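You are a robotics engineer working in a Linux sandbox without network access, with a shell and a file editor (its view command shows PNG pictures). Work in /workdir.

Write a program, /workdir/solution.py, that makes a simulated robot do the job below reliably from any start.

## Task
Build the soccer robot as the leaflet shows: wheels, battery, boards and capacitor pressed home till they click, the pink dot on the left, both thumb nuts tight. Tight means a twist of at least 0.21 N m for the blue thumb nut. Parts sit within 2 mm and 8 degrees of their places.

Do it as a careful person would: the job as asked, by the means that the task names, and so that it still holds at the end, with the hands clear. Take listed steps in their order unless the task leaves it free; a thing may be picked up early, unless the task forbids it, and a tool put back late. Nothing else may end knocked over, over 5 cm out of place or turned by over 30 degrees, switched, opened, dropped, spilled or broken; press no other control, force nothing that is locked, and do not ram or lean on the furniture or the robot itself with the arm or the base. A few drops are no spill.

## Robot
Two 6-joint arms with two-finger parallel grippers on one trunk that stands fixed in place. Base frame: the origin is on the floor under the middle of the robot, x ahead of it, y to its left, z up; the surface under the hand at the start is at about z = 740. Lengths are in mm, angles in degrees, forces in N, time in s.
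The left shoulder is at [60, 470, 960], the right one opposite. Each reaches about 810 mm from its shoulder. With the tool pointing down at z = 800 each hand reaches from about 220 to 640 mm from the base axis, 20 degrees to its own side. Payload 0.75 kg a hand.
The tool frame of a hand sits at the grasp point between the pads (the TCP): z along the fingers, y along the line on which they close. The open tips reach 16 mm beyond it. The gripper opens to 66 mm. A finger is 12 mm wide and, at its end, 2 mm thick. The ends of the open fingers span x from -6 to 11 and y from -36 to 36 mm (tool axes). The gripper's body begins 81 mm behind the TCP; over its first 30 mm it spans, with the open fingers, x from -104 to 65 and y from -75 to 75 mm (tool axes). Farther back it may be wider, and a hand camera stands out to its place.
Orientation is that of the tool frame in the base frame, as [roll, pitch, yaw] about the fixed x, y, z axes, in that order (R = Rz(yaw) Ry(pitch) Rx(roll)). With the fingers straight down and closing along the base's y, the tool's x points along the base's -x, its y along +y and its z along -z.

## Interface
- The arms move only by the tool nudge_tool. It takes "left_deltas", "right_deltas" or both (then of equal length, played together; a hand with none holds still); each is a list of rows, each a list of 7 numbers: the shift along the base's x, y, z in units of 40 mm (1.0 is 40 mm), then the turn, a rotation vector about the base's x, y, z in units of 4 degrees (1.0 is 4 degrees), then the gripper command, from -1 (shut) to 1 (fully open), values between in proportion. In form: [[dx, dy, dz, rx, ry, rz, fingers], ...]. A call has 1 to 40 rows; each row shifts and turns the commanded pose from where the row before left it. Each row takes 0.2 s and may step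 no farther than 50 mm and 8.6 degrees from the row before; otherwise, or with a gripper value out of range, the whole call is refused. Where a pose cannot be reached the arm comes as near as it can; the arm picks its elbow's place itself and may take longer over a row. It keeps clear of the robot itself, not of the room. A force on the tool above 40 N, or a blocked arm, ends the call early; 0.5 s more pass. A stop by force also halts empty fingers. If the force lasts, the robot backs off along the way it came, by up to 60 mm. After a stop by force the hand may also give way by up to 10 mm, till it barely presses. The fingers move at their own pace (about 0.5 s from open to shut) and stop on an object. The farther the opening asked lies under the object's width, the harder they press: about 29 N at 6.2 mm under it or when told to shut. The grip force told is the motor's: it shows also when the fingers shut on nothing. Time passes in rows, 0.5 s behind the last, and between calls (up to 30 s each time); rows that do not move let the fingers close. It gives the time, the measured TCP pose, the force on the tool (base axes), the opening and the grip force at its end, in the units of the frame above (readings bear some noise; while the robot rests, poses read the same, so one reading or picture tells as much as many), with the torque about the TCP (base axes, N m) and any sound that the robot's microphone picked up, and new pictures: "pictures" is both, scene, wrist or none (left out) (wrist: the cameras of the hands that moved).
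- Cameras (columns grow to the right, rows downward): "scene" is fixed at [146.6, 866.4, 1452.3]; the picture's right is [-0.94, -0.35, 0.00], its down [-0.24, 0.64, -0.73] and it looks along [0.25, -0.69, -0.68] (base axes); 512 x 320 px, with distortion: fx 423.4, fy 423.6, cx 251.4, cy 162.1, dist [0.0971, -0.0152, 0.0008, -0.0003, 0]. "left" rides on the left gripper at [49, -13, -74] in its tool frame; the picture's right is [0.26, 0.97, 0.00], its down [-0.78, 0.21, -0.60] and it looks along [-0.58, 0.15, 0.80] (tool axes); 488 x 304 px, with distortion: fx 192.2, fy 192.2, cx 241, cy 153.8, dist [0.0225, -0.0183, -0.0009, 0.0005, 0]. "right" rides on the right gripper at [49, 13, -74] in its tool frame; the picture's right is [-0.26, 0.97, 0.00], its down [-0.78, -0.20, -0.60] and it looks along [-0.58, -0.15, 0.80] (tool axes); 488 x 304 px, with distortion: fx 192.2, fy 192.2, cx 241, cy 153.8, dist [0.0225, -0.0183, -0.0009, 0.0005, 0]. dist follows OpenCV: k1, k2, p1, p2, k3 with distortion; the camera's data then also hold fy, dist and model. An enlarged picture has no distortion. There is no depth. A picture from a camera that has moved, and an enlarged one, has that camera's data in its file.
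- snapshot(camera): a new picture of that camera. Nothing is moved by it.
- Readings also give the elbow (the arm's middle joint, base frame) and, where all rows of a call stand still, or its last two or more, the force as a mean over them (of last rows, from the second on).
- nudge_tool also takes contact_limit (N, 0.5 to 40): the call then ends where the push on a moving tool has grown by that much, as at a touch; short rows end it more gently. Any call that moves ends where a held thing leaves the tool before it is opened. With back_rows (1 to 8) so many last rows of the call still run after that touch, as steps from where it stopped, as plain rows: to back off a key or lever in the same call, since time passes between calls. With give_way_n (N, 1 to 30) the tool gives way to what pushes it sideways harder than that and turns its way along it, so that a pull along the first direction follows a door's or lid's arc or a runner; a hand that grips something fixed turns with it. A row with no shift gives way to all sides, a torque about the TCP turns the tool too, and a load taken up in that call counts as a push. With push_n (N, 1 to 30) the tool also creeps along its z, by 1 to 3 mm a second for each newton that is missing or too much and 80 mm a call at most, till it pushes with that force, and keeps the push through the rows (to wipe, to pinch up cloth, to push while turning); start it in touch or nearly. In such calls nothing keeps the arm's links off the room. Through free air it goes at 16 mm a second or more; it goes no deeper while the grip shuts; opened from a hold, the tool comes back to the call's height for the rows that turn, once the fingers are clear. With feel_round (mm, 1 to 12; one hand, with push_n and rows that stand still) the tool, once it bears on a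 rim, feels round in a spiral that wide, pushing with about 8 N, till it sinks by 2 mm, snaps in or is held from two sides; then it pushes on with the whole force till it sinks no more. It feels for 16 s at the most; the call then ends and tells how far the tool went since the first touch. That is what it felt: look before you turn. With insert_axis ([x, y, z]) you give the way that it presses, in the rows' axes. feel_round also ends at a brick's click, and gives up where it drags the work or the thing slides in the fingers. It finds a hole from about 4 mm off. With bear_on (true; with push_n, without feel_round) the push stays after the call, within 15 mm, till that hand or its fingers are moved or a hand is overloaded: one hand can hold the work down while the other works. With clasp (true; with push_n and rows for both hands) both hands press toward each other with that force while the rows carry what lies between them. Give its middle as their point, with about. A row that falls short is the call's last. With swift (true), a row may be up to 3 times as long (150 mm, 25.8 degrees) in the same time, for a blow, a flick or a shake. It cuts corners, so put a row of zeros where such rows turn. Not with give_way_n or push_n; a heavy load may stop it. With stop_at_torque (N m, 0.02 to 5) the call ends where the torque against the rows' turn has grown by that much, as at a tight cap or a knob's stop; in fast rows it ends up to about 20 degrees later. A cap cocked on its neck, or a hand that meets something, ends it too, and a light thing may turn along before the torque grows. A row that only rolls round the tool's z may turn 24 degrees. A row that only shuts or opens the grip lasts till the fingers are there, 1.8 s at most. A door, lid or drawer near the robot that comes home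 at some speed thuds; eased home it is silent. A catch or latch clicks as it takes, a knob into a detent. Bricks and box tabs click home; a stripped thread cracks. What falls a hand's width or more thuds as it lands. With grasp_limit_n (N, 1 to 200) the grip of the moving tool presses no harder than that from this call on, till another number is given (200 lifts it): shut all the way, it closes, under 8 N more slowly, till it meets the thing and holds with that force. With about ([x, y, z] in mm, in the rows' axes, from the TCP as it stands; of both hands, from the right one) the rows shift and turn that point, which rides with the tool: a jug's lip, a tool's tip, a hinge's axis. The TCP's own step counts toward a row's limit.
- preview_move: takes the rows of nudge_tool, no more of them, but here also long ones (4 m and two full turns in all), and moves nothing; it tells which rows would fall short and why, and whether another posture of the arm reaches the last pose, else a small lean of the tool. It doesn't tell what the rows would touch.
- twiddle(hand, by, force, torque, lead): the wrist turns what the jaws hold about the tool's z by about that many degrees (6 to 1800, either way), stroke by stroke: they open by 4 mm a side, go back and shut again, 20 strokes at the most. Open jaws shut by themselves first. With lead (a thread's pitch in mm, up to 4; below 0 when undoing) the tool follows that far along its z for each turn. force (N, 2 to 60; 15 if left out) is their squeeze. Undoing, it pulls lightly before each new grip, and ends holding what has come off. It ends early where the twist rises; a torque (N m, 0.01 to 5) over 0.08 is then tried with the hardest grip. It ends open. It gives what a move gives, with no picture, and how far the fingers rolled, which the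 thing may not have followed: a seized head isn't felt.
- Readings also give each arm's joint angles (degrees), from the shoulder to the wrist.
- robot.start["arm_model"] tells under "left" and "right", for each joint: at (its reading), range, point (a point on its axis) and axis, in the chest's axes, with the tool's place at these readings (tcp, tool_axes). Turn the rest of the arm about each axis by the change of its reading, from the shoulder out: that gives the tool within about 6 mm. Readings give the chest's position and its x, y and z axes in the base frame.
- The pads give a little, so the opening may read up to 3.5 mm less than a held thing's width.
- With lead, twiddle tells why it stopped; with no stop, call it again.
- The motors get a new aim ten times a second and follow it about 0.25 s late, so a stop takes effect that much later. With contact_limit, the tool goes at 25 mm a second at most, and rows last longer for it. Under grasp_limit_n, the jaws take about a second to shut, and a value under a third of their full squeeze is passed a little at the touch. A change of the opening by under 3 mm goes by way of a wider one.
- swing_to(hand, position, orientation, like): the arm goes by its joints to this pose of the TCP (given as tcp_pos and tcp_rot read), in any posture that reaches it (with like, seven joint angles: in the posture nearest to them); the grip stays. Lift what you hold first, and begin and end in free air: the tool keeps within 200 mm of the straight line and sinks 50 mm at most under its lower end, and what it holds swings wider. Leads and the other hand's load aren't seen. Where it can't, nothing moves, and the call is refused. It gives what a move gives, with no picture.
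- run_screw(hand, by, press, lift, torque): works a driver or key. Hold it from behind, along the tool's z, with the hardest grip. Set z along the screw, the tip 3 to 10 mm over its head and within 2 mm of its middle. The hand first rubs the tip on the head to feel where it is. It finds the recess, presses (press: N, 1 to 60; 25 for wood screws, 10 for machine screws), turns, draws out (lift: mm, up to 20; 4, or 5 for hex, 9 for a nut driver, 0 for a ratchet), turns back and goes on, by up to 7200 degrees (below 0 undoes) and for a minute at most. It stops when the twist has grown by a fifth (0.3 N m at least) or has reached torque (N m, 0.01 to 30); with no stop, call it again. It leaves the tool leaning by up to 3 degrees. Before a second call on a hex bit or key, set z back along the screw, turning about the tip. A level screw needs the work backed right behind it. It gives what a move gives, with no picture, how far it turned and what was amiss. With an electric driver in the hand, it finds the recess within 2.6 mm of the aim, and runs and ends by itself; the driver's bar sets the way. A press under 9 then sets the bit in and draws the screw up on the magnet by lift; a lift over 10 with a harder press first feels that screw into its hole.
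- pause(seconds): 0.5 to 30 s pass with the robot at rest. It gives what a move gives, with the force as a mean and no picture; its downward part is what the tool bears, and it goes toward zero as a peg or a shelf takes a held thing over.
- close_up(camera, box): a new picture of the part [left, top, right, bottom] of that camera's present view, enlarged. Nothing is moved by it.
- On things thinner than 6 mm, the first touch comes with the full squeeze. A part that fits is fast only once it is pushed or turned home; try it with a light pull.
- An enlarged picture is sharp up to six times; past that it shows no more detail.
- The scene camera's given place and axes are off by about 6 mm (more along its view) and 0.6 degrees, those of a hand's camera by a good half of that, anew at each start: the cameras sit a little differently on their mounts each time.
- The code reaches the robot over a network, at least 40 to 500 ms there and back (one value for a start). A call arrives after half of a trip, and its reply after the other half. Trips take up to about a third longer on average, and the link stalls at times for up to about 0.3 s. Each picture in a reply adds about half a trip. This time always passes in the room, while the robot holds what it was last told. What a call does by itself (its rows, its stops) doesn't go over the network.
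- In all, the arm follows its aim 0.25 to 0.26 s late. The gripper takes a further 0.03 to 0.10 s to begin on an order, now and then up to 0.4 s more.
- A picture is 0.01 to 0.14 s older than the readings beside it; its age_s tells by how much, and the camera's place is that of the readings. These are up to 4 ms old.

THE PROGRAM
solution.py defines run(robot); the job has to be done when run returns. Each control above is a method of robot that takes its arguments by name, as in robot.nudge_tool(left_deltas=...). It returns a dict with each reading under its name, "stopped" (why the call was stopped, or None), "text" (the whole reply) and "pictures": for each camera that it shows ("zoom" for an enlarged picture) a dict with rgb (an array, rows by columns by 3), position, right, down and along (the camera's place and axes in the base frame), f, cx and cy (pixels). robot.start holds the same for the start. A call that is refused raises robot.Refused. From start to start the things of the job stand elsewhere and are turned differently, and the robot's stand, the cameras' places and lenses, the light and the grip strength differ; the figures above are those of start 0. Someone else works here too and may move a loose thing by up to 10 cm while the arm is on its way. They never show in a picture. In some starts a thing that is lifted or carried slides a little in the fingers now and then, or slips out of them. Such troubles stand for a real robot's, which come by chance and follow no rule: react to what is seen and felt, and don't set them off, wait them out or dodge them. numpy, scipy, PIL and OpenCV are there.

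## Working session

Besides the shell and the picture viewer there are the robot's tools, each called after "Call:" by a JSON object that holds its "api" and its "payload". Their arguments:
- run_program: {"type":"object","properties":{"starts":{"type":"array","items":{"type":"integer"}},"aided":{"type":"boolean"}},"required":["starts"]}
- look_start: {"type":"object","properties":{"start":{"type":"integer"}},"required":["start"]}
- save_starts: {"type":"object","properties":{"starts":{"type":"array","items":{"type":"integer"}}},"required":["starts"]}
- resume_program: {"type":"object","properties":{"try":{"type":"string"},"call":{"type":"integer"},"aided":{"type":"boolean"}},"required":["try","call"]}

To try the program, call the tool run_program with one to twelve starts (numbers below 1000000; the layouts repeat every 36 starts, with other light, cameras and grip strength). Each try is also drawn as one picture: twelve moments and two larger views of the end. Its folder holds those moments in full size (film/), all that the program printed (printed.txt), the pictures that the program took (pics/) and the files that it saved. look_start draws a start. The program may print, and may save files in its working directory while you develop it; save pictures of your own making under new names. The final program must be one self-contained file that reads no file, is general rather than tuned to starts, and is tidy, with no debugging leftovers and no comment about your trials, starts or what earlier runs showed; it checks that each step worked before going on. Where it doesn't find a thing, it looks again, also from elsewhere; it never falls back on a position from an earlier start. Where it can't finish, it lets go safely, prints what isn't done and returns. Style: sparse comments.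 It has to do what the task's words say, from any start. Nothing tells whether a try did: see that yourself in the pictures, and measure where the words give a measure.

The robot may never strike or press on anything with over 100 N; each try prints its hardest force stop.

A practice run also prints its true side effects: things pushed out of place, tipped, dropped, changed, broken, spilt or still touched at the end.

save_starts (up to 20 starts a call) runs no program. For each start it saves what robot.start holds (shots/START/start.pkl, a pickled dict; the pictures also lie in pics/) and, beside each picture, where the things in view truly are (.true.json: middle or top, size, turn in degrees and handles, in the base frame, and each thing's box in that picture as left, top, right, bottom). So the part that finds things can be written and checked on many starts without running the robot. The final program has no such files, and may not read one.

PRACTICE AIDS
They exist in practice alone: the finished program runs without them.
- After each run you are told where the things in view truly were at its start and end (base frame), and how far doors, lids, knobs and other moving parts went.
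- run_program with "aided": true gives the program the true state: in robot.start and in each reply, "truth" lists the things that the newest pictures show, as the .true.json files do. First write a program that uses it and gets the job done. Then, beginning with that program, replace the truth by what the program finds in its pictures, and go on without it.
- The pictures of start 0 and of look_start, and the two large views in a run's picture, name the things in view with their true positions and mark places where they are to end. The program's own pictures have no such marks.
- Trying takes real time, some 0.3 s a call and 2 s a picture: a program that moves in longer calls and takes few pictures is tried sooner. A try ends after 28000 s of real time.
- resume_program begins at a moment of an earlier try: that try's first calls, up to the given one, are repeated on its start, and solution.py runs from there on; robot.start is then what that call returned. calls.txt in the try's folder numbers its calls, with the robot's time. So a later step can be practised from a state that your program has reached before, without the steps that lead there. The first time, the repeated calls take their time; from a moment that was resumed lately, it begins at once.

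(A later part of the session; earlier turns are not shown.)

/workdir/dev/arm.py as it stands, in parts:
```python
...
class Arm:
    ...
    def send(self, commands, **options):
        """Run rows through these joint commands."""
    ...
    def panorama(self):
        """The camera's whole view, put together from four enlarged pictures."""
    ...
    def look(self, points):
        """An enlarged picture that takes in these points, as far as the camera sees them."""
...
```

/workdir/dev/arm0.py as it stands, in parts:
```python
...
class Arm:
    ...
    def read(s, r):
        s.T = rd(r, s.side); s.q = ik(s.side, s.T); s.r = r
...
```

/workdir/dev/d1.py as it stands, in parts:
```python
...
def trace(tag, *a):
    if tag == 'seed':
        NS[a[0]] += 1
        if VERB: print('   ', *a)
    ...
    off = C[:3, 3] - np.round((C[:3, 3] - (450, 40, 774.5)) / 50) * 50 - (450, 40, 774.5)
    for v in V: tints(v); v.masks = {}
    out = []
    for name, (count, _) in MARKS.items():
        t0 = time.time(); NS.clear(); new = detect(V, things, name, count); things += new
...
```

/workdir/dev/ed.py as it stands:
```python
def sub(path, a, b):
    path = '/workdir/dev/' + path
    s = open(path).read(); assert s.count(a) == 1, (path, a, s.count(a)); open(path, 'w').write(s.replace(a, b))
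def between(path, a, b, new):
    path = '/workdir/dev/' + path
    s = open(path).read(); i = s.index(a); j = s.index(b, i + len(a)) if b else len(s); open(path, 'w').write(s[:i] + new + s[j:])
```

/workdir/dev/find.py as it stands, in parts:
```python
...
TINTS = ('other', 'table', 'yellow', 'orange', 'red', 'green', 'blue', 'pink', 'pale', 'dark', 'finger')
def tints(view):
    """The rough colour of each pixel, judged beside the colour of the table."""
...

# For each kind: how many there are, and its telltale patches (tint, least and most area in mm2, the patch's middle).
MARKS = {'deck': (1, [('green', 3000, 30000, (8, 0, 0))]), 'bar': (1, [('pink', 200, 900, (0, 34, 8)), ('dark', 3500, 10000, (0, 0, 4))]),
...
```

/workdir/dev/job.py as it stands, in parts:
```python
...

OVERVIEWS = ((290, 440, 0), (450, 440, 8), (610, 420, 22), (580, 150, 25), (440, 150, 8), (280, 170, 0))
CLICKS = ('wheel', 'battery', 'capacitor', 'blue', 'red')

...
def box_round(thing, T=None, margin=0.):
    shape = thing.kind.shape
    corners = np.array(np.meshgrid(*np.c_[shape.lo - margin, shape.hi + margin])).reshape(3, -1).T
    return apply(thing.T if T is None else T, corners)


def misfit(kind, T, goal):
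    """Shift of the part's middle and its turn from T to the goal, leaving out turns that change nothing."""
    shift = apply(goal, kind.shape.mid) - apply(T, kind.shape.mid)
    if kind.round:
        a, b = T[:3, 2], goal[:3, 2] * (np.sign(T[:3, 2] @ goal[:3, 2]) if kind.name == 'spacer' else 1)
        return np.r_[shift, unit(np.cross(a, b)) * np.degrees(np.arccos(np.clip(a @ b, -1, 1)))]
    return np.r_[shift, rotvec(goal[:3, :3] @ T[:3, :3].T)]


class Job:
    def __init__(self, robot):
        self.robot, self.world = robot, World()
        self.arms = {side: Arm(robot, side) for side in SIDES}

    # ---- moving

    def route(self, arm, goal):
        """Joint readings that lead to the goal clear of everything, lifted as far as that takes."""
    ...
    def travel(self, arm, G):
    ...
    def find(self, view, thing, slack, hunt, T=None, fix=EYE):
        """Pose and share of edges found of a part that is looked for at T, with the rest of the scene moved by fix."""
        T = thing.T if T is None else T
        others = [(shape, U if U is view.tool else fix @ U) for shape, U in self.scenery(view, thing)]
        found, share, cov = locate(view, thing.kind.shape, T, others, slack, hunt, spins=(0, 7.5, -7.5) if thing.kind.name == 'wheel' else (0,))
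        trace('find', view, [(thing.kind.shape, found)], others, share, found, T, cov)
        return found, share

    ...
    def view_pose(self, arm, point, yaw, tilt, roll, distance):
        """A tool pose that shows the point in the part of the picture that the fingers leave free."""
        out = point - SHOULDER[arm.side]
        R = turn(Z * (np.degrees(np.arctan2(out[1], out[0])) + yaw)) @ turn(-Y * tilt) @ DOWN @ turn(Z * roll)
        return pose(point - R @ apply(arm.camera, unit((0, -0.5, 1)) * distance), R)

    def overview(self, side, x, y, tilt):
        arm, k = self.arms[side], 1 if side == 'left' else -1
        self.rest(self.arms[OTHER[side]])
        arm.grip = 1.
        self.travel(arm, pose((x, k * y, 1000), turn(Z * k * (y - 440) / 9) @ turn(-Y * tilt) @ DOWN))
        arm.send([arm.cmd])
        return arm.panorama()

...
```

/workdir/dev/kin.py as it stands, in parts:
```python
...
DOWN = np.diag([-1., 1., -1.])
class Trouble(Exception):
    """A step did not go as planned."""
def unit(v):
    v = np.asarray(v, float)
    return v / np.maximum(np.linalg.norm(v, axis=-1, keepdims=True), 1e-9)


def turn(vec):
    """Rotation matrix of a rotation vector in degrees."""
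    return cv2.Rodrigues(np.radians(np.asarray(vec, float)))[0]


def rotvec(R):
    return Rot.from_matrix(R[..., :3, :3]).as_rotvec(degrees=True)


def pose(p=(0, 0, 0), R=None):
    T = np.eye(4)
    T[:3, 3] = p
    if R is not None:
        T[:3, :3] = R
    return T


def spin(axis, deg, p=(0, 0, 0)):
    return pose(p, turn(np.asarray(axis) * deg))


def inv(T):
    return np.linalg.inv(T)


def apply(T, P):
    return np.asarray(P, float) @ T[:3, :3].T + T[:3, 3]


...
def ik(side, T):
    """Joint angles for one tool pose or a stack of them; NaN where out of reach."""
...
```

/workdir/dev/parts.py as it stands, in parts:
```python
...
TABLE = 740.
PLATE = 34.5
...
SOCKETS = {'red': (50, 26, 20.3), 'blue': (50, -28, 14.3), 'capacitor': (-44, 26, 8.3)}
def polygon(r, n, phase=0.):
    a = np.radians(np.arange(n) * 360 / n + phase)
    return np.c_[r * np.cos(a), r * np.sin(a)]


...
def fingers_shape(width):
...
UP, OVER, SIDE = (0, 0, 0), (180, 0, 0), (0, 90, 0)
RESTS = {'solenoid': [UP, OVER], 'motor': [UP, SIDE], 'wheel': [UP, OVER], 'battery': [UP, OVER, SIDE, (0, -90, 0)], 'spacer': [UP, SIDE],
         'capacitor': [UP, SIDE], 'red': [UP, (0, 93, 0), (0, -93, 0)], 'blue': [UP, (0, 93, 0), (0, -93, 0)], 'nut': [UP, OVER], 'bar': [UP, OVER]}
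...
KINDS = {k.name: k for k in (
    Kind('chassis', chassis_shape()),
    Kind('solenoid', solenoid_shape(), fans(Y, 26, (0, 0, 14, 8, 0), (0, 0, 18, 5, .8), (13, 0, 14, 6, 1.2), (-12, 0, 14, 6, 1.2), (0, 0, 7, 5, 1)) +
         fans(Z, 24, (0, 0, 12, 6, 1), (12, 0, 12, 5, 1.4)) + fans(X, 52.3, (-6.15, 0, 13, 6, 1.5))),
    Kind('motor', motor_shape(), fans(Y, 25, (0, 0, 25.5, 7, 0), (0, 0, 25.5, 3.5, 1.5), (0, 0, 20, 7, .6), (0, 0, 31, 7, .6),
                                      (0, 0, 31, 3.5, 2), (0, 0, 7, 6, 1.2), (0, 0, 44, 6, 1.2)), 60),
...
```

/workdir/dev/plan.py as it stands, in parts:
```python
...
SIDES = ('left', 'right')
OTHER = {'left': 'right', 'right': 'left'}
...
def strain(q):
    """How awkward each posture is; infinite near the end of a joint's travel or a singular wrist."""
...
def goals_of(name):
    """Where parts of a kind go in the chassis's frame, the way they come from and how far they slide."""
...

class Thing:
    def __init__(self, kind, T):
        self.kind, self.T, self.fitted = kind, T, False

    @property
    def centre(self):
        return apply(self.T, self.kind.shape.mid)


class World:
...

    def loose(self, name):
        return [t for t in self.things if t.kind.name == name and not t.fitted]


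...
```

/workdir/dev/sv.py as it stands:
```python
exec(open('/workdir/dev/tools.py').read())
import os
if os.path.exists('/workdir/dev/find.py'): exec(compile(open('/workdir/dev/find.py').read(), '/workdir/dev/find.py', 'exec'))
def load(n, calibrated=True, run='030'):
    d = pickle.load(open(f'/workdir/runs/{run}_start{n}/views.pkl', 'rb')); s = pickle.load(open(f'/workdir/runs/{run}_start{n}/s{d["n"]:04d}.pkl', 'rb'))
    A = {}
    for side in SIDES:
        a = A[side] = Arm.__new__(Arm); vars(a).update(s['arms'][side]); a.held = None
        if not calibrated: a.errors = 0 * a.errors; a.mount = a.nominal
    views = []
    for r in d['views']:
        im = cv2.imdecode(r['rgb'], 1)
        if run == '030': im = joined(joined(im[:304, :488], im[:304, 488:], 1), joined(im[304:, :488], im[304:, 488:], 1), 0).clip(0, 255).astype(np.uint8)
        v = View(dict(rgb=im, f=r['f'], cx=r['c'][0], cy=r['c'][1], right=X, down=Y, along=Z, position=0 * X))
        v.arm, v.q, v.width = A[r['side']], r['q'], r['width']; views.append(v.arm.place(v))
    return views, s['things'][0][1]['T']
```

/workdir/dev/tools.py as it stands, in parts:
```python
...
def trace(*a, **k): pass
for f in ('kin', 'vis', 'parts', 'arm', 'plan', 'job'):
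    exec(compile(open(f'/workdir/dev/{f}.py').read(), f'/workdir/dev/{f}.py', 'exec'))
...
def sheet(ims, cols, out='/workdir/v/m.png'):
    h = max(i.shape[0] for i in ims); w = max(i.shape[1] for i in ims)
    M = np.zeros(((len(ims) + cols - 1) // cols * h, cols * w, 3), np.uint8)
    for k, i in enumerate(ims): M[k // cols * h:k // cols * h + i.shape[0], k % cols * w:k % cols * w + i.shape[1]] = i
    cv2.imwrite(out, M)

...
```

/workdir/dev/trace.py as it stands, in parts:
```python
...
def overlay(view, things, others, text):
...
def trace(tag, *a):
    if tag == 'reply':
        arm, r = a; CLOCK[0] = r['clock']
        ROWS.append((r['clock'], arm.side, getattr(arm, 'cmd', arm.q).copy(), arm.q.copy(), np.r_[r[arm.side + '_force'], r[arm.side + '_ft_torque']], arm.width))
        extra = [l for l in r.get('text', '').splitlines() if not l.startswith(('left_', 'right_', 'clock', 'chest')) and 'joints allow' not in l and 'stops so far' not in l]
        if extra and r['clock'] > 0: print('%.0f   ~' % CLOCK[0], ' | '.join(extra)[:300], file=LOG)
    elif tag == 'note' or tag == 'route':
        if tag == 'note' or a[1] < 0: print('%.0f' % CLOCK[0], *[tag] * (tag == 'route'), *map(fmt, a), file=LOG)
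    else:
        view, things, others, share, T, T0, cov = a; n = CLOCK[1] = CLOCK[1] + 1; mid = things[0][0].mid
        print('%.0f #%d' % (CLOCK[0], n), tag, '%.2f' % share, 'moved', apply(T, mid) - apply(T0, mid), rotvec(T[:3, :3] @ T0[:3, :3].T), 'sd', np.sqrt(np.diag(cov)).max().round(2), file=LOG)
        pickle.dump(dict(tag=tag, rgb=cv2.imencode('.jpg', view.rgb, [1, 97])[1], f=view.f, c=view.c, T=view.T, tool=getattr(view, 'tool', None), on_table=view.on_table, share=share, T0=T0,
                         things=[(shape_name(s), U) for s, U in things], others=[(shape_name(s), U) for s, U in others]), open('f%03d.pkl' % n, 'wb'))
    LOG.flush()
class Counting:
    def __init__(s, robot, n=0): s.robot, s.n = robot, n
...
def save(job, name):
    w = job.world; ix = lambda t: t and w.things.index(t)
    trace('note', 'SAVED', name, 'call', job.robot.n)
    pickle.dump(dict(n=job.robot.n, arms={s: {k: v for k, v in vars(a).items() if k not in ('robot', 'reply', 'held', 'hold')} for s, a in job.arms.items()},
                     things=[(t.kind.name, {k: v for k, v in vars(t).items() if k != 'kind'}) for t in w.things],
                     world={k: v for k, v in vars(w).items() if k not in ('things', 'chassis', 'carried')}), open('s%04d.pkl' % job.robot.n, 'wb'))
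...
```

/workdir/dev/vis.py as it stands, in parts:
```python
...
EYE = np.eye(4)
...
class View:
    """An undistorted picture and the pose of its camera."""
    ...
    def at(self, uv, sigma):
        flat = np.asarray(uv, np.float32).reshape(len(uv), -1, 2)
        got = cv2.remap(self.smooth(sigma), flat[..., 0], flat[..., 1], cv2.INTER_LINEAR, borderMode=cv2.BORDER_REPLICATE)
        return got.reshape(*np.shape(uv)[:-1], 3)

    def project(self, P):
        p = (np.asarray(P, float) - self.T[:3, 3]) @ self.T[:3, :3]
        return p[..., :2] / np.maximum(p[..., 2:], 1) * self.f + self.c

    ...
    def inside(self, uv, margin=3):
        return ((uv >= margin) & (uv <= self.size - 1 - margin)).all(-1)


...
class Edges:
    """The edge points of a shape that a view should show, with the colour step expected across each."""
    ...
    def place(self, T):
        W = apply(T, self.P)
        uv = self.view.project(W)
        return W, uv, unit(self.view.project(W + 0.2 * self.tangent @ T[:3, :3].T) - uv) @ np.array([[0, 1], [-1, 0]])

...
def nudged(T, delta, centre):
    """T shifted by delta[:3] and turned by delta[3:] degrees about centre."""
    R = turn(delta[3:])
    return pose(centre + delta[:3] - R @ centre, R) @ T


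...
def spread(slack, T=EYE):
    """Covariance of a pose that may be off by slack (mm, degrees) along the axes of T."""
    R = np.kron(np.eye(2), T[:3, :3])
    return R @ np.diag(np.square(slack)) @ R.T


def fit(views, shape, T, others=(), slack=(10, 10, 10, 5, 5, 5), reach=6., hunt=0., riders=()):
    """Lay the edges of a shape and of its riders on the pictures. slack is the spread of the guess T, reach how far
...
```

```bash
cd /workdir; cat > dev/x.py <<'E'
exec(open('dev/ed.py').read())
between('find.py', "# For each kind: how many", None, '''# For each kind: how many there are, the height of its usual stand, and its telltale patches (tint, a tint beside it,
# least and most area in mm2, the patch's middle).
MARKS = {'deck': (1, 14, [('yellow', 'green', 30, 300, (5, -42.5, 8)), ('green', 'green', 3000, 30000, (8, 0, 0))]),
         'bar': (1, 10, [('pink', 'dark', 200, 900, (0, 34, 8)), ('dark', 'dark', 3500, 10000, (0, 0, 4))]),
         'wheel': (4, 0, [('yellow', 'yellow', 700, 3500, (0, 0, 8))]), 'battery': (1, 0, [('orange', 'orange', 400, 5000, (0, 0, 15))]),
         'nut': (2, 0, [('blue', 'blue', 200, 1100, (0, 0, 11))]), 'solenoid': (1, 0, [('red', 'red', 30, 1500, (-31, 0, 14))]),
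         'motor': (4, 0, [('yellow', 'yellow', 20, 650, (0, 0, 17))]), 'red': (1, 3, [('red', 'red', 25, 2400, (0, 0, 36))]),
         'blue': (1, 3, [('blue', 'blue', 15, 1700, (0, 0, 36))]),
         'spacer': (2, 0, [('pale', 'pale', 70, 400, (0, 0, 40)), ('pale', 'pale', 150, 1000, (0, 0, 20))]),
         'capacitor': (1, 2, [('dark', 'dark', 25, 1600, (0, 0, 32))])}
# Where the upper face bears screws or lettering that the other faces lack, and the tint round them.
BADGES = {'wheel': (np.c_[polygon(6.5, 36), np.full(36, 14)], 'yellow'),
          'battery': (np.mgrid[-9:10:3, -24:25:3, 26:27].reshape(3, -1).T, 'orange')}
AXIAL = ('motor', 'spacer', 'nut', 'capacitor')


def landing(view, uv, height):
    rays, eye = view.rays(uv), view.T[:3, 3]
    return eye + rays * ((height - eye[2]) / np.minimum(rays[..., 2], -1e-3))[..., None]


def lookup(view, image, P, outside):
    uv = view.project(P)
    x, y = np.clip(uv, 0, view.size - 1).round().astype(int).T
    return np.where(view.inside(uv, 0), image[y, x], outside)


def tinted(view, P, *names):
    """Which points show one of these tints; those outside the picture count as behind a finger."""
    return np.isin(lookup(view, tints(view), P, TINTS.index('finger')), [TINTS.index(n) for n in names])


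def in_reach(P):
    return (P[..., 0] > 170) & (np.hypot(P[..., 0] - 60, np.abs(P[..., 1]) - 470) < 800) & (np.abs(P[..., 1]) < 680)


def covered(view, things):
    """The pixels that these things hide, and a narrow rim."""
    mask = np.zeros(view.size[::-1], np.uint8)
    for t in things:
        uv = view.project(apply(t.T, t.kind.points))
        mask[tuple(uv[view.inside(uv, 0)].round().astype(int).T[::-1])] = 1
    return cv2.dilate(mask, cv2.getStructuringElement(cv2.MORPH_ELLIPSE, (11, 11))) > 0


def patches(view, hidden, tint, beside, least, most):
    near = cv2.dilate((tints(view) == TINTS.index(beside)).astype(np.uint8), np.ones((21, 21)))
    mask = cv2.morphologyEx(near * ((tints(view) == TINTS.index(tint)) & ~hidden), cv2.MORPH_CLOSE, np.ones((3, 3)))
    _, _, stats, uv = cv2.connectedComponentsWithStats(mask)
    rays, P = view.rays(uv[1:]), landing(view, uv[1:], TABLE + 20)
    area = stats[1:, 4] * (((P - view.T[:3, 3]) @ view.T[:3, 2]) / view.f) ** 2 * (rays @ view.T[:3, 2]) / np.sqrt(np.maximum(-rays[:, 2], .1))
    return uv[1:][(area > least) & (area < most) & (rays[:, 2] < -0.5) & in_reach(P)]


def neighbours(view, things, p):
    """The fingers, and the things that stand near the line of sight to p."""
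    way = unit(p - view.T[:3, 3])
    return [(fingers_shape(round(view.width, 1)), view.tool)] + [
        (t.kind.shape, t.T) for t in things if np.linalg.norm(np.cross(t.centre - p, way)) < t.kind.shape.radius + 70]


def showing(views, p, first=None):
    """The pictures in which the point is not behind a finger, the nearest first."""
    ring = p + np.c_[polygon(14, 6), np.zeros(6)]
    clear = [v for v in views if v is first or tinted(v, ring, 'finger').sum() < 2 and unit(p - v.T[:3, 3])[2] < -0.45]
    return sorted(clear, key=lambda v: np.linalg.norm(p - v.T[:3, 3]) / v.f * (v is not first))


def badge(view, kind, T):
    """How much the marks on the upper face speak for this pose."""
    if kind.name not in BADGES or T[2, 2] < 0.8:
        return 0
    points, tint = BADGES[kind.name]
    red, _, blue = view.at(view.project(apply(T, points)), 0.5).T
    return 25 * np.clip(((blue > 0.55 * red).mean() - 0.1) / 0.08, -1, 1) * (not tinted(view, apply(T, points), 'finger').any())


def confirm(views, things, kind, T, slack):
    """Follow a guess through the pictures that show it. Gives the pose, the share of edges found and their weight."""
    shape, cov, places, tally, bonus = kind.shape, spread(slack), [], [], 0
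    for view in views:
        others = neighbours(view, things, apply(T, shape.mid))
        found, share, tight = fit([view], shape, T, others, cov, 4.5 + shape.radius / 25 * (not tally))
        total = Edges(view, shape, found, others).weight.sum()
        if total > 10:
            tally.append((share, total))
            if share > 0.45:
                T, cov = found, tight + spread((2, 2, 1.5, .5, .5, 1))
                places.append(apply(T, shape.mid))
                bonus += badge(view, kind, T) + 4 * T[2, 2] * (kind.name == 'solenoid')
        if len(tally) == 1 and share < 0.4:
            break
    if not places:
        return T, 0., 0.
    share, total = np.array(tally).T
    surety = (share @ total + 0.3 * 15) / (total.sum() + 15) - 0.12 * (len(tally) < 2)
    return pose(np.mean(places, 0) - places[-1]) @ T, surety, (share - 0.45) @ total + bonus


def explain(views, things, kind, view, uv, anchor, supports):
    """The pose of a part of this kind that best explains a patch, as confirm gives it."""
    guesses, shape = [], kind.shape
    for rest in kind.rests:
        axial = abs(rest[2, 2]) > 0.9 and kind.name in AXIAL
        for yaw in (0, 7.5, 15) if kind.name == 'wheel' else range(0, 1 if axial else 360, 10 if shape.radius > 60 else 15):
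            T = spin(Z, yaw) @ rest
            for height in supports:
                p = landing(view, uv, height + apply(T, anchor)[2])
                U = pose(p - apply(T, anchor)) @ T
                pixel = np.linalg.norm(p - view.T[:3, 3]) / view.f
                e = Edges(view, shape, U, neighbours(view, (), p), max(3., shape.radius / pixel / 14), 100)
                shift, score = e.shift(U, (10 + shape.radius / 6) / pixel)
                guesses.append((score, pose(landing(view, uv + shift, p[2]) - p) @ U))
    best, tried = (None, 0., -np.inf), []
    for _, T in sorted(guesses, key=lambda g: -g[0]):
        if len(tried) < 5 and all(np.linalg.norm(misfit(kind, T, U)[3:]) > 25 or abs(T[2, 3] - U[2, 3]) > 14 or T[2, 2] * U[2, 2] < -0.5 for U in tried):
            tried.append(T)
            tilt = 6 if kind.name == 'deck' else 3
            found = confirm(showing(views, apply(T, shape.mid), view)[:4], things, kind, T, (5, 5, 6, tilt, tilt, 8))
            best = max(best, found, key=lambda f: f[2])
    return best


def settled(kind, T):
    """The pose put flat on the table if it nearly is, and how far it may be off."""
    for rest in kind.rests:
        level = nudged(T, np.r_[0, 0, 0, np.degrees(np.cross(T[:3, :3] @ rest[2, :3], Z))], apply(T, kind.shape.mid))
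        if kind.name in AXIAL and abs(rest[2, 2]) < 0.5:
            level = nudged(T, np.r_[0, 0, 0, np.degrees(np.cross(T[:3, 2], unit(T[:3, 2] * (1, 1, 0))))], apply(T, kind.shape.mid))
        elif level[2, :3] @ rest[2, :3] < 0.99:
            continue
        sink = TABLE + apply(rest, kind.shape.mid)[2] - apply(T, kind.shape.mid)[2]
        if np.linalg.norm(rotvec(level @ inv(T))) < 4 and sink > -2.5 and kind.name not in SOCKETS:
            return pose(Z * sink) @ level, (4, 4, 1.5, .5, .5, 5)
    return T, (4, 4, 3, 3, 3, 5)


def detect(views, things, name, wanted, anywhere=False):
    """Up to so many parts of a kind that the known things (the chassis first) do not account for."""
    kind, found, seeds = KINDS[name], [], []
    _, stand, marks = MARKS[name]
    for view in views:
        hidden = covered(view, [t for t in things if not (anywhere and t.fitted)])
        for k, (*patch, anchor) in enumerate(marks):
            for uv in patches(view, hidden, *patch):
                p = landing(view, uv, TABLE + 20)
                seeds.append((np.linalg.norm(p - view.T[:3, 3]) + 1000 * k, view, uv, anchor, p))
    for _, view, uv, anchor, p in sorted(seeds, key=lambda s: s[0])[:60]:
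        sure = [T for T, share, _ in found if share > 0.68]
        if len(sure) >= wanted:
            break
        if any(np.linalg.norm(view.project(apply(T, kind.shape.mid)) - uv) < kind.shape.radius for T in sure):
            continue
        supports = [TABLE + stand, *[TABLE] * (anywhere and stand > 8)]
        if anywhere and np.linalg.norm((landing(view, uv, things[0].T[2, 3] + 30) - things[0].centre)[:2]) < 110:
            supports += [things[0].T[2, 3] + h for h in (2, 20, 36, 56, 76)]
        T, share, weight = explain(views, things, kind, view, uv, anchor, supports)
        trace('seed', name, p, share, weight)
        if share > 0.52 and all(np.linalg.norm(apply(T, kind.shape.mid) - t.centre) > 12 for t in things[1:]):
            rivals = [f for f in found if np.linalg.norm(apply(f[0], kind.shape.mid) - apply(T, kind.shape.mid)) < 17]
            found = [f for f in found if not any(f is r for r in rivals)] + [max([*rivals, (T, share, weight)], key=lambda f: f[2])]
    return [Thing(kind, *settled(kind, T), share) for T, share, _ in sorted(found, key=lambda f: -f[1])[:wanted]]


def spot_chassis(views):
    """The picture that shows the chassis best and its pose there, for arms whose errors are not known yet."""
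    kind, seeds, best = KINDS['chassis'], [], (None, None, 0.5)
    grid = np.mgrid[200:800:6, -500:500:6, TABLE + PLATE:TABLE + PLATE + 1].transpose(1, 2, 3, 0)[:, :, 0]
    r = 6 * np.hypot(*np.mgrid[-24:25, -24:25])
    for view in views:
        plate, table = (tinted(view, grid.reshape(-1, 3), *names).reshape(grid.shape[:2]) * 1. for names in (('other', 'pale', 'dark'), ('table',)))
        disc, ring = (cv2.filter2D(a, -1, k / k.sum(), borderType=cv2.BORDER_CONSTANT) for a, k in ((plate, r < 80), (table, (r > 105) & (r < 140))))
        score = disc ** 4 * ring
        seeds.append((score.max(), view, grid.reshape(-1, 3)[score.argmax()]))
    for _, view, p in sorted(seeds, key=lambda s: -s[0]):
        T, share, _ = explain([view], (), kind, view, view.project(p), (5, 0, 0), [TABLE + PLATE - 4])
        best = max(best, (view, T, share), key=lambda b: b[2])
        if share > 0.6:
            break
    return best[:2]


def carve(views, things):
    """Points on whatever stands on the table besides these things, and places where the table is bare."""
    grid = np.mgrid[170:900:6, -700:700:6, TABLE:TABLE + 1].transpose(1, 2, 3, 0)[:, :, 0]
    P = grid.reshape(-1, 3)
    bare = np.any([tinted(v, P, 'table') for v in views], 0).reshape(grid.shape[:2]).astype(np.uint8)
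    _, labels, stats, _ = cv2.connectedComponentsWithStats(cv2.erode(bare, np.ones((3, 3))))
    top = cv2.fillConvexPoly(0 * bare, cv2.convexHull(cv2.findNonZero((labels == 1 + stats[1:, 4].argmax()).astype(np.uint8))), 1)
    standing = (cv2.erode(top, np.ones((3, 3))) > 0).ravel() & in_reach(P) & ~np.all([tinted(v, P, 'finger') for v in views], 0)
    clear = [cv2.erode(((tints(v) == TINTS.index('table')) | covered(v, things)).astype(np.uint8), np.ones((3, 3))) for v in views]
    layers = []
    for z in range(3, 220, 6):
        standing[standing] = ~np.any([lookup(v, mask, P[standing] + z * Z, 0) for v, mask in zip(views, clear)], 0)
        standing = cv2.morphologyEx(standing.reshape(bare.shape).astype(np.uint8), cv2.MORPH_OPEN, np.ones((2, 1))).ravel() & standing > 0
        layers.append(standing.reshape(bare.shape).astype(np.uint8))
    shells = [P[(layer > cv2.erode(above, np.ones((3, 3)))).ravel()] + (3 + 6 * k) * Z for k, (layer, above) in enumerate(zip(layers, layers[1:] + [0 * bare]))]
    return np.vstack(shells), grid[::2, ::2][cv2.erode(bare & top, np.ones((9, 9)))[::2, ::2] > 0][:, :2]
''')
sub('plan.py', """    def __init__(self, kind, T):
        self.kind, self.T, self.fitted = kind, T, False
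""", """    def __init__(self, kind, T, slack=(4, 4, 1.5, .5, .5, 5), surety=1.):
        self.kind, self.T, self.slack, self.surety = kind, T, slack, surety
        self.fitted, self.failed = False, []
""")
s = open('dev/job.py').read(); i = s.index('def misfit'); j = s.index('class Job')
m = s[i:j]; open('dev/job.py', 'w').write(s[:i] + s[j:]); sub('plan.py', 'class Thing:', m + 'class Thing:')
between('job.py', 'OVERVIEWS = ', 'CLICKS = ', '''# Places (x, y, z), yaw and tilt of the left hand from which its camera takes in the table; the last four are spares.
OVERVIEWS = ((330, 530, 1070, -90, 0), (330, 460, 1070, -120, -20), (555, 390, 1070, -120, -20), (555, 530, 1070, -90, -10),
             (465, 180, 1020, 30, -20), (330, 180, 1070, -30, -10), (375, 250, 1070, -90, -20),
             (510, 250, 1070, 60, 12), (240, 180, 1070, 0, 12), (300, 330, 1000, -30, 0), (450, 400, 1000, 0, 0))
''')
between('job.py', "    def overview(self", None, '''    def overview(self, side, x, y, z, yaw, tilt):
        arm, k = self.arms[side], 1 if side == 'left' else -1
        self.rest(self.arms[OTHER[side]])
        arm.grip = 1.
        self.travel(arm, pose((x, k * y, z), turn(Z * k * yaw) @ turn(-Y * tilt) @ DOWN))
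        arm.send([arm.cmd])
        if arm.mount is arm.nominal:
            view = View(self.robot.close_up(camera=side, box=[120, 60, 360, 210])['pictures']['zoom'], arm.nominal)
            view.on_table = False
            T, share, cov = fit([view], fingers_shape(arm.width), EYE, slack=(5, 5, 5, .35, .35, .35), reach=8)
            trace('mount', view, [(fingers_shape(arm.width), T)], [], share, T, EYE, cov)
            if share > 0.6:
                arm.mount = inv(T) @ arm.nominal
        return arm.panorama()

    def gauge(self, view, sights, guess, rough):
        """Add this sight of the chassis to those by which the arms' errors are known."""
        chassis, arm = self.world.chassis, view.arm
        others = [(fingers_shape(round(view.width, 1)), arm.place(view).tool)]
        T, share, cov = chassis.T, 0, None
        for a in (0, 6, -6, 12, -12) if rough else (0,):
            start = nudged(chassis.T, np.r_[0, 0, 0, 0, 0, a], chassis.centre)
            T, share, cov = max((T, share, cov), fit([view], chassis.kind.shape, start, others, (20, 20, 20, 4, 4, 4), 8, 45), key=lambda f: f[1])
            if share > 0.7:
                break
        trace('calib', view, [(chassis.kind.shape, T)], others, share, T, chassis.T, spread((9,) * 6) if cov is None else cov)
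        if share > 0.55:
            sights.append((arm, view.q, inv(view.T) @ T, cov))
            chassis.T = calibrate(list(self.arms.values()), sights, chassis.T, guess)

    def calibrate(self, views, first):
        chassis, sights = self.world.chassis, []
        guess = chassis.T = pose((*chassis.T[:2, 3], TABLE + PLATE), turn(Z * rotvec(chassis.T)[2]))
        self.gauge(first, sights, guess, True)
        for arm in sorted(self.arms.values(), key=lambda a: a is not first.arm):
            self.rest(self.arms[OTHER[arm.side]])
            for wish in ((0, 20, 0), (30, 40, 0), (0, 55, 30), (-30, 40, 0), (0, 25, -100), (0, 30, 140)):
                poses = (self.view_pose(arm, chassis.centre, wish[0] * f, wish[1] + more, wish[2], 270) for more in (0, 10, 20, 30) for f in (1, 0.6))
                G = next((G for G in poses if strain(ik(arm.side, G)) < 6), None)
                if G is not None:
                    self.travel(arm, G)
                    arm.send([arm.cmd])
                    rough = sum(s[0] is arm for s in sights) < 2
                    self.gauge(arm.look(box_round(chassis, margin=25 if rough else 0)), sights, guess, rough)
            if sum(s[0] is arm for s in sights) < 2:
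                raise Trouble('the %s camera does not make out the chassis' % arm.side)
        for view in views:
            if view is not first and tinted(view.arm.place(view), box_round(chassis), 'finger').sum() < 3:
                self.gauge(view, sights, guess, False)
        for view in views:
            view.arm.place(view)

    def survey(self):
        """Look the table over, learn the arms' errors from the chassis and find the parts."""
        world, views = self.world, []
        for spots in (OVERVIEWS[:7], OVERVIEWS[7:]):
            views += [self.overview(side, *spot) for side in SIDES for spot in spots]
            if world.chassis is None:
                first, T = spot_chassis(views)
                if first is None:
                    continue
                world.chassis = Thing(KINDS['chassis'], T)
                world.things, world.chassis.fitted = [world.chassis], True
                self.calibrate(views, first)
                world.meeting_point = np.array([50 + 0.6 * world.chassis.T[0, 3], 0, 950.])
            world.things = [world.chassis]
            for name, (count, *_) in MARKS.items():
                world.things += detect(views, world.things, name, count)
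            world.clutter, world.bare = carve(views, world.things)
            if not any(world.missing(name) for name in MARKS):
                break
        if world.chassis is None:
            raise Trouble('the chassis is nowhere to be seen')
        return views
''')
sub('plan.py', "    def loose(self, name):", """    def missing(self, name):
        return len(goals_of(name)) - sum(t.kind.name == name for t in self.things)

    def loose(self, name):""")
sub('trace.py', "    elif tag == 'note' or", "    elif tag == 'seed': pass\n    elif tag == 'note' or")
sub('tools.py', "'plan', 'job'", "'plan', 'find', 'job'")
sub('sv.py', "if os.path.exists('/workdir/dev/find.py'): exec(compile(open('/workdir/dev/find.py').read(), '/workdir/dev/find.py', 'exec'))\n", "")
sub('sv.py', "run='030'", "run=None")
sub('sv.py', "    d = pickle.load(", "    run = run or os.environ.get('RUN') or sorted(glob.glob(f'/workdir/runs/*_start{n}/views.pkl'))[-1].split('/')[3][:3]\n    d = pickle.load(")
between('d1.py', "    for v in V: tints(v)", "    out = []", "")
sub('d1.py', "(count, _)", "(count, *_)"); sub('d1.py', "t.share", "t.surety")
E
./py dev/x.py; (./py dev/d1.py 1 2 3 & ./py dev/d1.py 4 7 8; wait) 2>&1 | tail -20 | cut -c1-520
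```

```text
1 25s deck[2/3s] 88(2,-2,9°) bar[1/1s] 97(2,-1,1°) wheel[4/1s] 90(2,0,0°) 89(1,0,0°) 82(2,0,0°) 70(1,0,0°) battery[2/2s] 75(5,0,0°) nut[2/0s] 78@461,-58,747 72@398,99,747 solenoid[3/2s] 77(5,0,180°) motor[4/1s] 86(2,0,0°) 83(3,0,0°) 83(2,0,0°) 75(1,0,0°) red[1/1s] 70(2,-2,0°) blue[7/5s] 65(1,1,174°) spacer[5/1s] 85(3,0,0°) 72(3,0,0°) capacitor[33/9s] 64@450,-287,764
4 48s deck[1/2s] 88(3,0,1°) bar[1/1s] 79(3,-1,1°) wheel[5/2s] 89(4,0,0°) 89(3,0,0°) 85(2,0,0°) 76(2,0,0°) battery[7/4s] 64(4,0,0°) nut[3/0s] 74@346,122,747 69@342,-62,747 solenoid[1/1s] 81(1,-1,0°) motor[4/1s] 83(3,0,0°) 80@608,103,774 80(5,0,0°) 80(3,0,0°) red[14/13s] 53(5,1,2°) blue[6/4s] 69(3,0,1°) spacer[12/3s] 81(3,0,0°) 78(1,0,0°) capacitor[60/17s] 57(3,3,46°)
2 33s deck[3/2s] 90(2,-1,1°) bar[1/1s] 92(3,-1,1°) wheel[4/1s] 80(2,-0,0°) 75(2,-0,0°) 74(1,-0,0°) 68(1,-0,0°) battery[2/1s] 80(2,-0,1°) nut[3/0s] MISSING 70@319,-105,747 solenoid[2/1s] 81(2,-0,1°) motor[19/7s] 85(0,-0,0°) 74(3,-0,0°) 71(1,-0,0°) 69(2,-0,0°) red[4/3s] 68(2,-2,1°) blue[17/14s] 60(2,-2,1°) spacer[3/1s] 89(1,0,0°) 85(2,0,0°) capacitor[3/1s] 70@363,-352,751
3 24s deck[2/3s] 92(0,-0,0°) bar[1/1s] 97(1,-0,1°) wheel[4/1s] 91(3,-0,0°) 90(3,-0,0°) 78(3,-0,0°) 75(2,-0,0°) battery[2/2s] 79(2,0,1°) nut[6/1s] 78@385,133,747 65@417,-63,747 solenoid[3/2s] 79(2,0,1°) motor[7/2s] 91(1,0,0°) 87(2,0,0°) 85(2,0,0°) 84(2,0,0°) red[1/1s] 70(0,-1,1°) blue[1/1s] 80(1,-2,1°) spacer[7/2s] 89(1,0,0°) 80(1,0,0°) capacitor[30/9s] MISSING
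7 36s deck[2/3s] 92(3,-1,10°) bar[1/1s] 95(4,-2,1°) wheel[8/3s] 89(2,-0,0°) 71(1,-0,0°) 71(3,-0,0°) 66(3,-0,0°) battery[7/5s] 62(6,-0,1°) nut[2/0s] 82@493,-68,747 78@372,102,747 solenoid[3/2s] 85(1,-0,0°) motor[7/3s] 84(2,-0,0°) 71(1,-0,0°) 70(2,-0,0°) 63(3,0,85°) red[4/3s] 69(3,-3,1°) blue[1/1s] MISSING spacer[15/4s] MISSING 87(3,0,0°) capacitor[44/11s] 65@478,-295,763
8 63s deck[2/3s] 88(2,0,12°) bar[1/1s] 91(0,0,1°) wheel[5/2s] 82(1,-0,0°) 79(2,-0,0°) 75(2,-0,0°) 74(1,-0,0°) battery[2/2s] 72(4,-0,0°) nut[2/0s] 78@378,-202,747 72@359,-52,747 solenoid[2/1s] 83(1,-0,1°) motor[39/18s] MISSING 87(0,-0,0°) 79(2,-0,0°) 78(3,-0,0°) red[17/15s] 58(2,-2,2°) blue[2/2s] 70(2,-1,1°) spacer[9/2s] 82(1,-0,0°) 71(1,-0,0°) capacitor[60/18s] 66@496,-415,764
```

```bash
cd /workdir; sed -i "s/'solenoid': \[UP, OVER\], //; " dev/parts.py; sed -i "s/ + 4 \* T\[2, 2\] \* (kind.name == 'solenoid')//" dev/find.py; cat >> dev/trace.py <<'E'
def keep(job, views, name='views.pkl'):
    pickle.dump(dict(views=[dict(rgb=cv2.imencode('.jpg', v.rgb, [1, 97])[1], f=v.f, c=v.c, q=v.q, side=v.arm.side, width=v.width) for v in views], n=job.robot.n), open(name, 'wb'))
def listing(job):
    trace('note', 'THINGS', *['%s %d@%d,%d,%d' % (t.kind.name, 100 * t.surety, *t.centre) for t in job.world.things], 'clutter', len(job.world.clutter))
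E
cat > dev/t9.py <<'E'
def run(robot):
    job = Job(Counting(robot)); w = job.world
    views = job.survey(); save(job, 'survey'); keep(job, views); listing(job); n = job.robot.n
    close = []
    for name in ('capacitor', 'blue', 'red', 'battery', 'nut', 'spacer'):
        for t in w.loose(name)[:1]:
            arm = job.arms['left' if t.centre[1] > 0 else 'right']; job.rest(job.arms[OTHER[arm.side]])
            for yaw, tilt, roll in ((-70, 50, 0), (0, 55, 0), (70, 50, 0), (0, -25, 180), (50, -25, 150)) if name == 'capacitor' else ((-60, 45, 0), (40, 45, 0), (0, -25, 180)):
                G = job.view_pose(arm, t.centre, yaw, tilt, roll, 230)
                if strain(ik(arm.side, G)) < 8:
                    try: job.travel(arm, G)
                    except Trouble: continue
                    arm.send([arm.cmd]); close.append(arm.look(box_round(t, margin=4))); trace('note', len(close) - 1, name)
    job.robot.n = n; keep(job, close, 'close.pkl')
E
./mk t9.py
```

```text
(no output)
```

Call:
{"api": "run_program", "payload": {"starts": [4,2]}}

```text
start 4: the program ran to its end; ended at 317 s after 166 calls; force stops 0; side effects: none; picture: runs/031_start4/film.png
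truly, at the start (base frame, mm): gear motor middle [516.0, 333.0, 774.0], turned -102.0 degrees; gear motor middle [698.0, 276.0, 774.0], turned -18.0 degrees; gear motor middle [514.0, 493.0, 774.0], turned 149.0 degrees; kicker solenoid middle [423.0, 172.0, 753.0], turned 118.0 degrees; green circuit deck middle [499.0, -188.0, 766.0], turned -177.0 degrees; black marker bar middle [310.0, -218.0, 756.0], turned -87.0 degrees; white spacer middle [290.0, 72.0, 760.0], turned -111.0 degrees; white spacer middle [525.0, 173.0, 760.0], turned 50.0 degrees; yellow robot wheel middle [289.0, 202.0, 748.0], turned 29.0 degrees; yellow robot wheel middle [350.0, 288.0, 748.0], turned -93.0 degrees; yellow robot wheel middle [309.0, 364.0, 748.0], turned 175.0 degrees; yellow robot wheel middle [356.0, 497.0, 748.0], turned -70.0 degrees; orange battery middle [546.0, -372.0, 753.0], turned 118.0 degrees; red driver board middle [394.0, -153.0, 768.0], turned -90.0 degrees; blue control board middle [394.0, -229.0, 768.0], turned -90.0 degrees; black capacitor middle [368.0, -281.0, 762.0], turned -42.0 degrees
truly, at the end (base frame, mm): gear motor middle [607.0, 97.0, 774.0], turned -83.0 degrees; gear motor middle [516.0, 333.0, 774.0], turned -102.0 degrees; gear motor middle [698.0, 276.0, 774.0], turned -18.0 degrees; gear motor middle [514.0, 493.0, 774.0], turned 149.0 degrees; kicker solenoid middle [423.0, 172.0, 753.0], turned 118.0 degrees; green circuit deck middle [499.0, -188.0, 766.0], turned -177.0 degrees; black marker bar middle [310.0, -218.0, 756.0], turned -87.0 degrees; white spacer middle [290.0, 72.0, 760.0], turned -111.0 degrees; white spacer middle [525.0, 173.0, 760.0], turned 50.0 degrees; yellow robot wheel middle [289.0, 202.0, 748.0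], turned 29.0 degrees; yellow robot wheel middle [350.0, 288.0, 748.0], turned -93.0 degrees; yellow robot wheel middle [309.0, 364.0, 748.0], turned 175.0 degrees; yellow robot wheel middle [356.0, 497.0, 748.0], turned -70.0 degrees; orange battery middle [546.0, -372.0, 753.0], turned 118.0 degrees; red driver board middle [394.0, -153.0, 768.0], turned -90.0 degrees; blue control board middle [394.0, -229.0, 768.0], turned -90.0 degrees

start 2: the program ran to its end; ended at 324 s after 166 calls; force stops 0; side effects: none; picture: runs/031_start2/film.png
truly, at the start (base frame, mm): gear motor middle [518.0, 162.0, 774.0], turned 53.0 degrees; gear motor middle [595.0, 144.0, 774.0], turned 154.0 degrees; gear motor middle [274.0, 104.0, 774.0], turned -96.0 degrees; gear motor middle [274.0, -160.0, 774.0], turned -103.0 degrees; kicker solenoid middle [619.0, 392.0, 752.0], turned -87.0 degrees; green circuit deck middle [533.0, -285.0, 766.0], turned -90.0 degrees; black marker bar middle [314.0, -315.0, 756.0], turned -91.0 degrees; white spacer middle [331.0, -169.0, 760.0], turned -121.0 degrees; white spacer middle [584.0, -63.0, 760.0], turned 129.0 degrees; yellow robot wheel middle [363.0, 109.0, 748.0], turned -85.0 degrees; yellow robot wheel middle [313.0, 190.0, 748.0], turned -15.0 degrees; yellow robot wheel middle [343.0, 281.0, 748.0], turned 164.0 degrees; yellow robot wheel middle [597.0, 259.0, 748.0], turned -93.0 degrees; orange battery middle [555.0, -439.0, 753.0], turned 28.0 degrees; red driver board middle [394.0, -253.0, 768.0], turned -90.0 degrees; blue control board middle [394.0, -329.0, 768.0], turned -90.0 degrees
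truly, at the end (base frame, mm): gear motor middle [518.0, 162.0, 774.0], turned 53.0 degrees; gear motor middle [595.0, 144.0, 774.0], turned 154.0 degrees; gear motor middle [274.0, 104.0, 774.0], turned -96.0 degrees; gear motor middle [274.0, -160.0, 774.0], turned -103.0 degrees; kicker solenoid middle [619.0, 392.0, 752.0], turned -87.0 degrees; green circuit deck middle [533.0, -285.0, 766.0], turned -90.0 degrees; black marker bar middle [314.0, -315.0, 756.0], turned -91.0 degrees; white spacer middle [331.0, -169.0, 760.0], turned -121.0 degrees; white spacer middle [584.0, -63.0, 760.0], turned 129.0 degrees; yellow robot wheel middle [363.0, 109.0, 748.0], turned -85.0 degrees; yellow robot wheel middle [313.0, 190.0, 748.0], turned -15.0 degrees; yellow robot wheel middle [343.0, 281.0, 748.0], turned 164.0 degrees; yellow robot wheel middle [597.0, 259.0, 748.0], turned -93.0 degrees; orange battery middle [555.0, -439.0, 753.0], turned 28.0 degrees; red driver board middle [394.0, -253.0, 768.0], turned -90.0 degrees; blue control board middle [394.0, -329.0, 768.0], turned -90.0 degrees
```

```bash
cd /workdir; for s in 4 2; do W=600 ./lg 031_start$s "route\|mount" | grep -v "^[0-9]* [0-9]* [a-z]*$" | awk '/calib/{printf "%s ", $4; next} {print}'; grep "^[0-9]* [0-9]* [a-z]*$" runs/031_start$s/log.txt | awk '{printf "%s:%s ", $2, $3}'; echo; done; cat >> dev/sv.py <<'E'
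def closeups(n, run='031'):
    d = pickle.load(open(f'/workdir/runs/{run}_start{n}/close.pkl', 'rb')); V, C = load(n, run=run); A = {v.arm.side: v.arm for v in V}; views = []
    s = pickle.load(open(f'/workdir/runs/{run}_start{n}/s{d["n"]:04d}.pkl', 'rb'))
    for r in d['views']:
        v = View(dict(rgb=cv2.imdecode(r['rgb'], 1), f=r['f'], cx=r['c'][0], cy=r['c'][1], right=X, down=Y, along=Z, position=0 * X))
        v.arm, v.q, v.width = A[r['side']], r['q'], r['width']; views.append(v.arm.place(v))
    return views, [Thing(KINDS[k], t['T']) for k, t in s['things']]
E
cat > dev/x.py <<'E'
exec(open('dev/sv.py').read())
A, _ = closeups(4); B, _ = closeups(2)
sheet([overlay(v, [], 1, text=str(i))[:, 70:420] for i, v in [*enumerate(A[:12]), *enumerate(B[:4])]], 4)
E
./py dev/x.py
```

```text
0.94 0.95 0.91 0.86 0.95 0.95 0.94 0.90 0.89 0.92 0.94 0.91 0.93 0.91 0.94 0.88 0.88 0.88 0.91 169 SAVED survey call 122
169 THINGS chassis 100@459,47,819 deck 85@503,-180,765 bar 92@314,-213,754 wheel 94@347,294,747 wheel 94@305,369,747 wheel 93@350,502,747 wheel 93@287,207,747 battery 82@552,-365,753 nut 63@343,-62,747 nut 54@347,124,747 solenoid 71@422,178,751 motor 87@608,106,774 motor 86@696,286,773 motor 82@509,501,773 motor 74@513,340,774 red 59@398,-162,768 blue 70@397,-221,767 spacer 86@524,181,760 spacer 82@290,76,760 capacitor 62@373,-275,763 clutter 5734
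0:capacitor 1:capacitor 2:capacitor 3:blue 4:blue 5:red 6:red 7:battery 8:battery 9:nut 10:nut 11:spacer 12:spacer 
0.94 0.95 0.84 0.89 0.94 0.95 0.93 0.93 0.87 0.95 0.93 0.87 0.89 0.89 0.90 0.93 0.93 0.92 0.94 169 SAVED survey call 121
169 THINGS chassis 100@453,-63,819 deck 90@526,-288,765 bar 94@307,-317,755 wheel 94@339,278,747 wheel 94@308,187,747 wheel 94@358,104,747 wheel 92@593,255,747 battery 73@548,-443,753 nut 78@315,28,747 nut 64@318,-105,747 solenoid 79@616,388,752 motor 85@268,-162,774 motor 85@513,158,774 motor 84@269,102,774 motor 77@590,139,774 red 75@387,-255,767 blue 71@387,-333,766 spacer 84@579,-66,760 spacer 82@324,-171,760 capacitor 71@363,-351,751 clutter 5638
0:capacitor 1:capacitor 2:capacitor 3:blue 4:blue 5:red 6:red 7:battery 8:battery 9:nut 10:nut 11:spacer 12:spacer 
```

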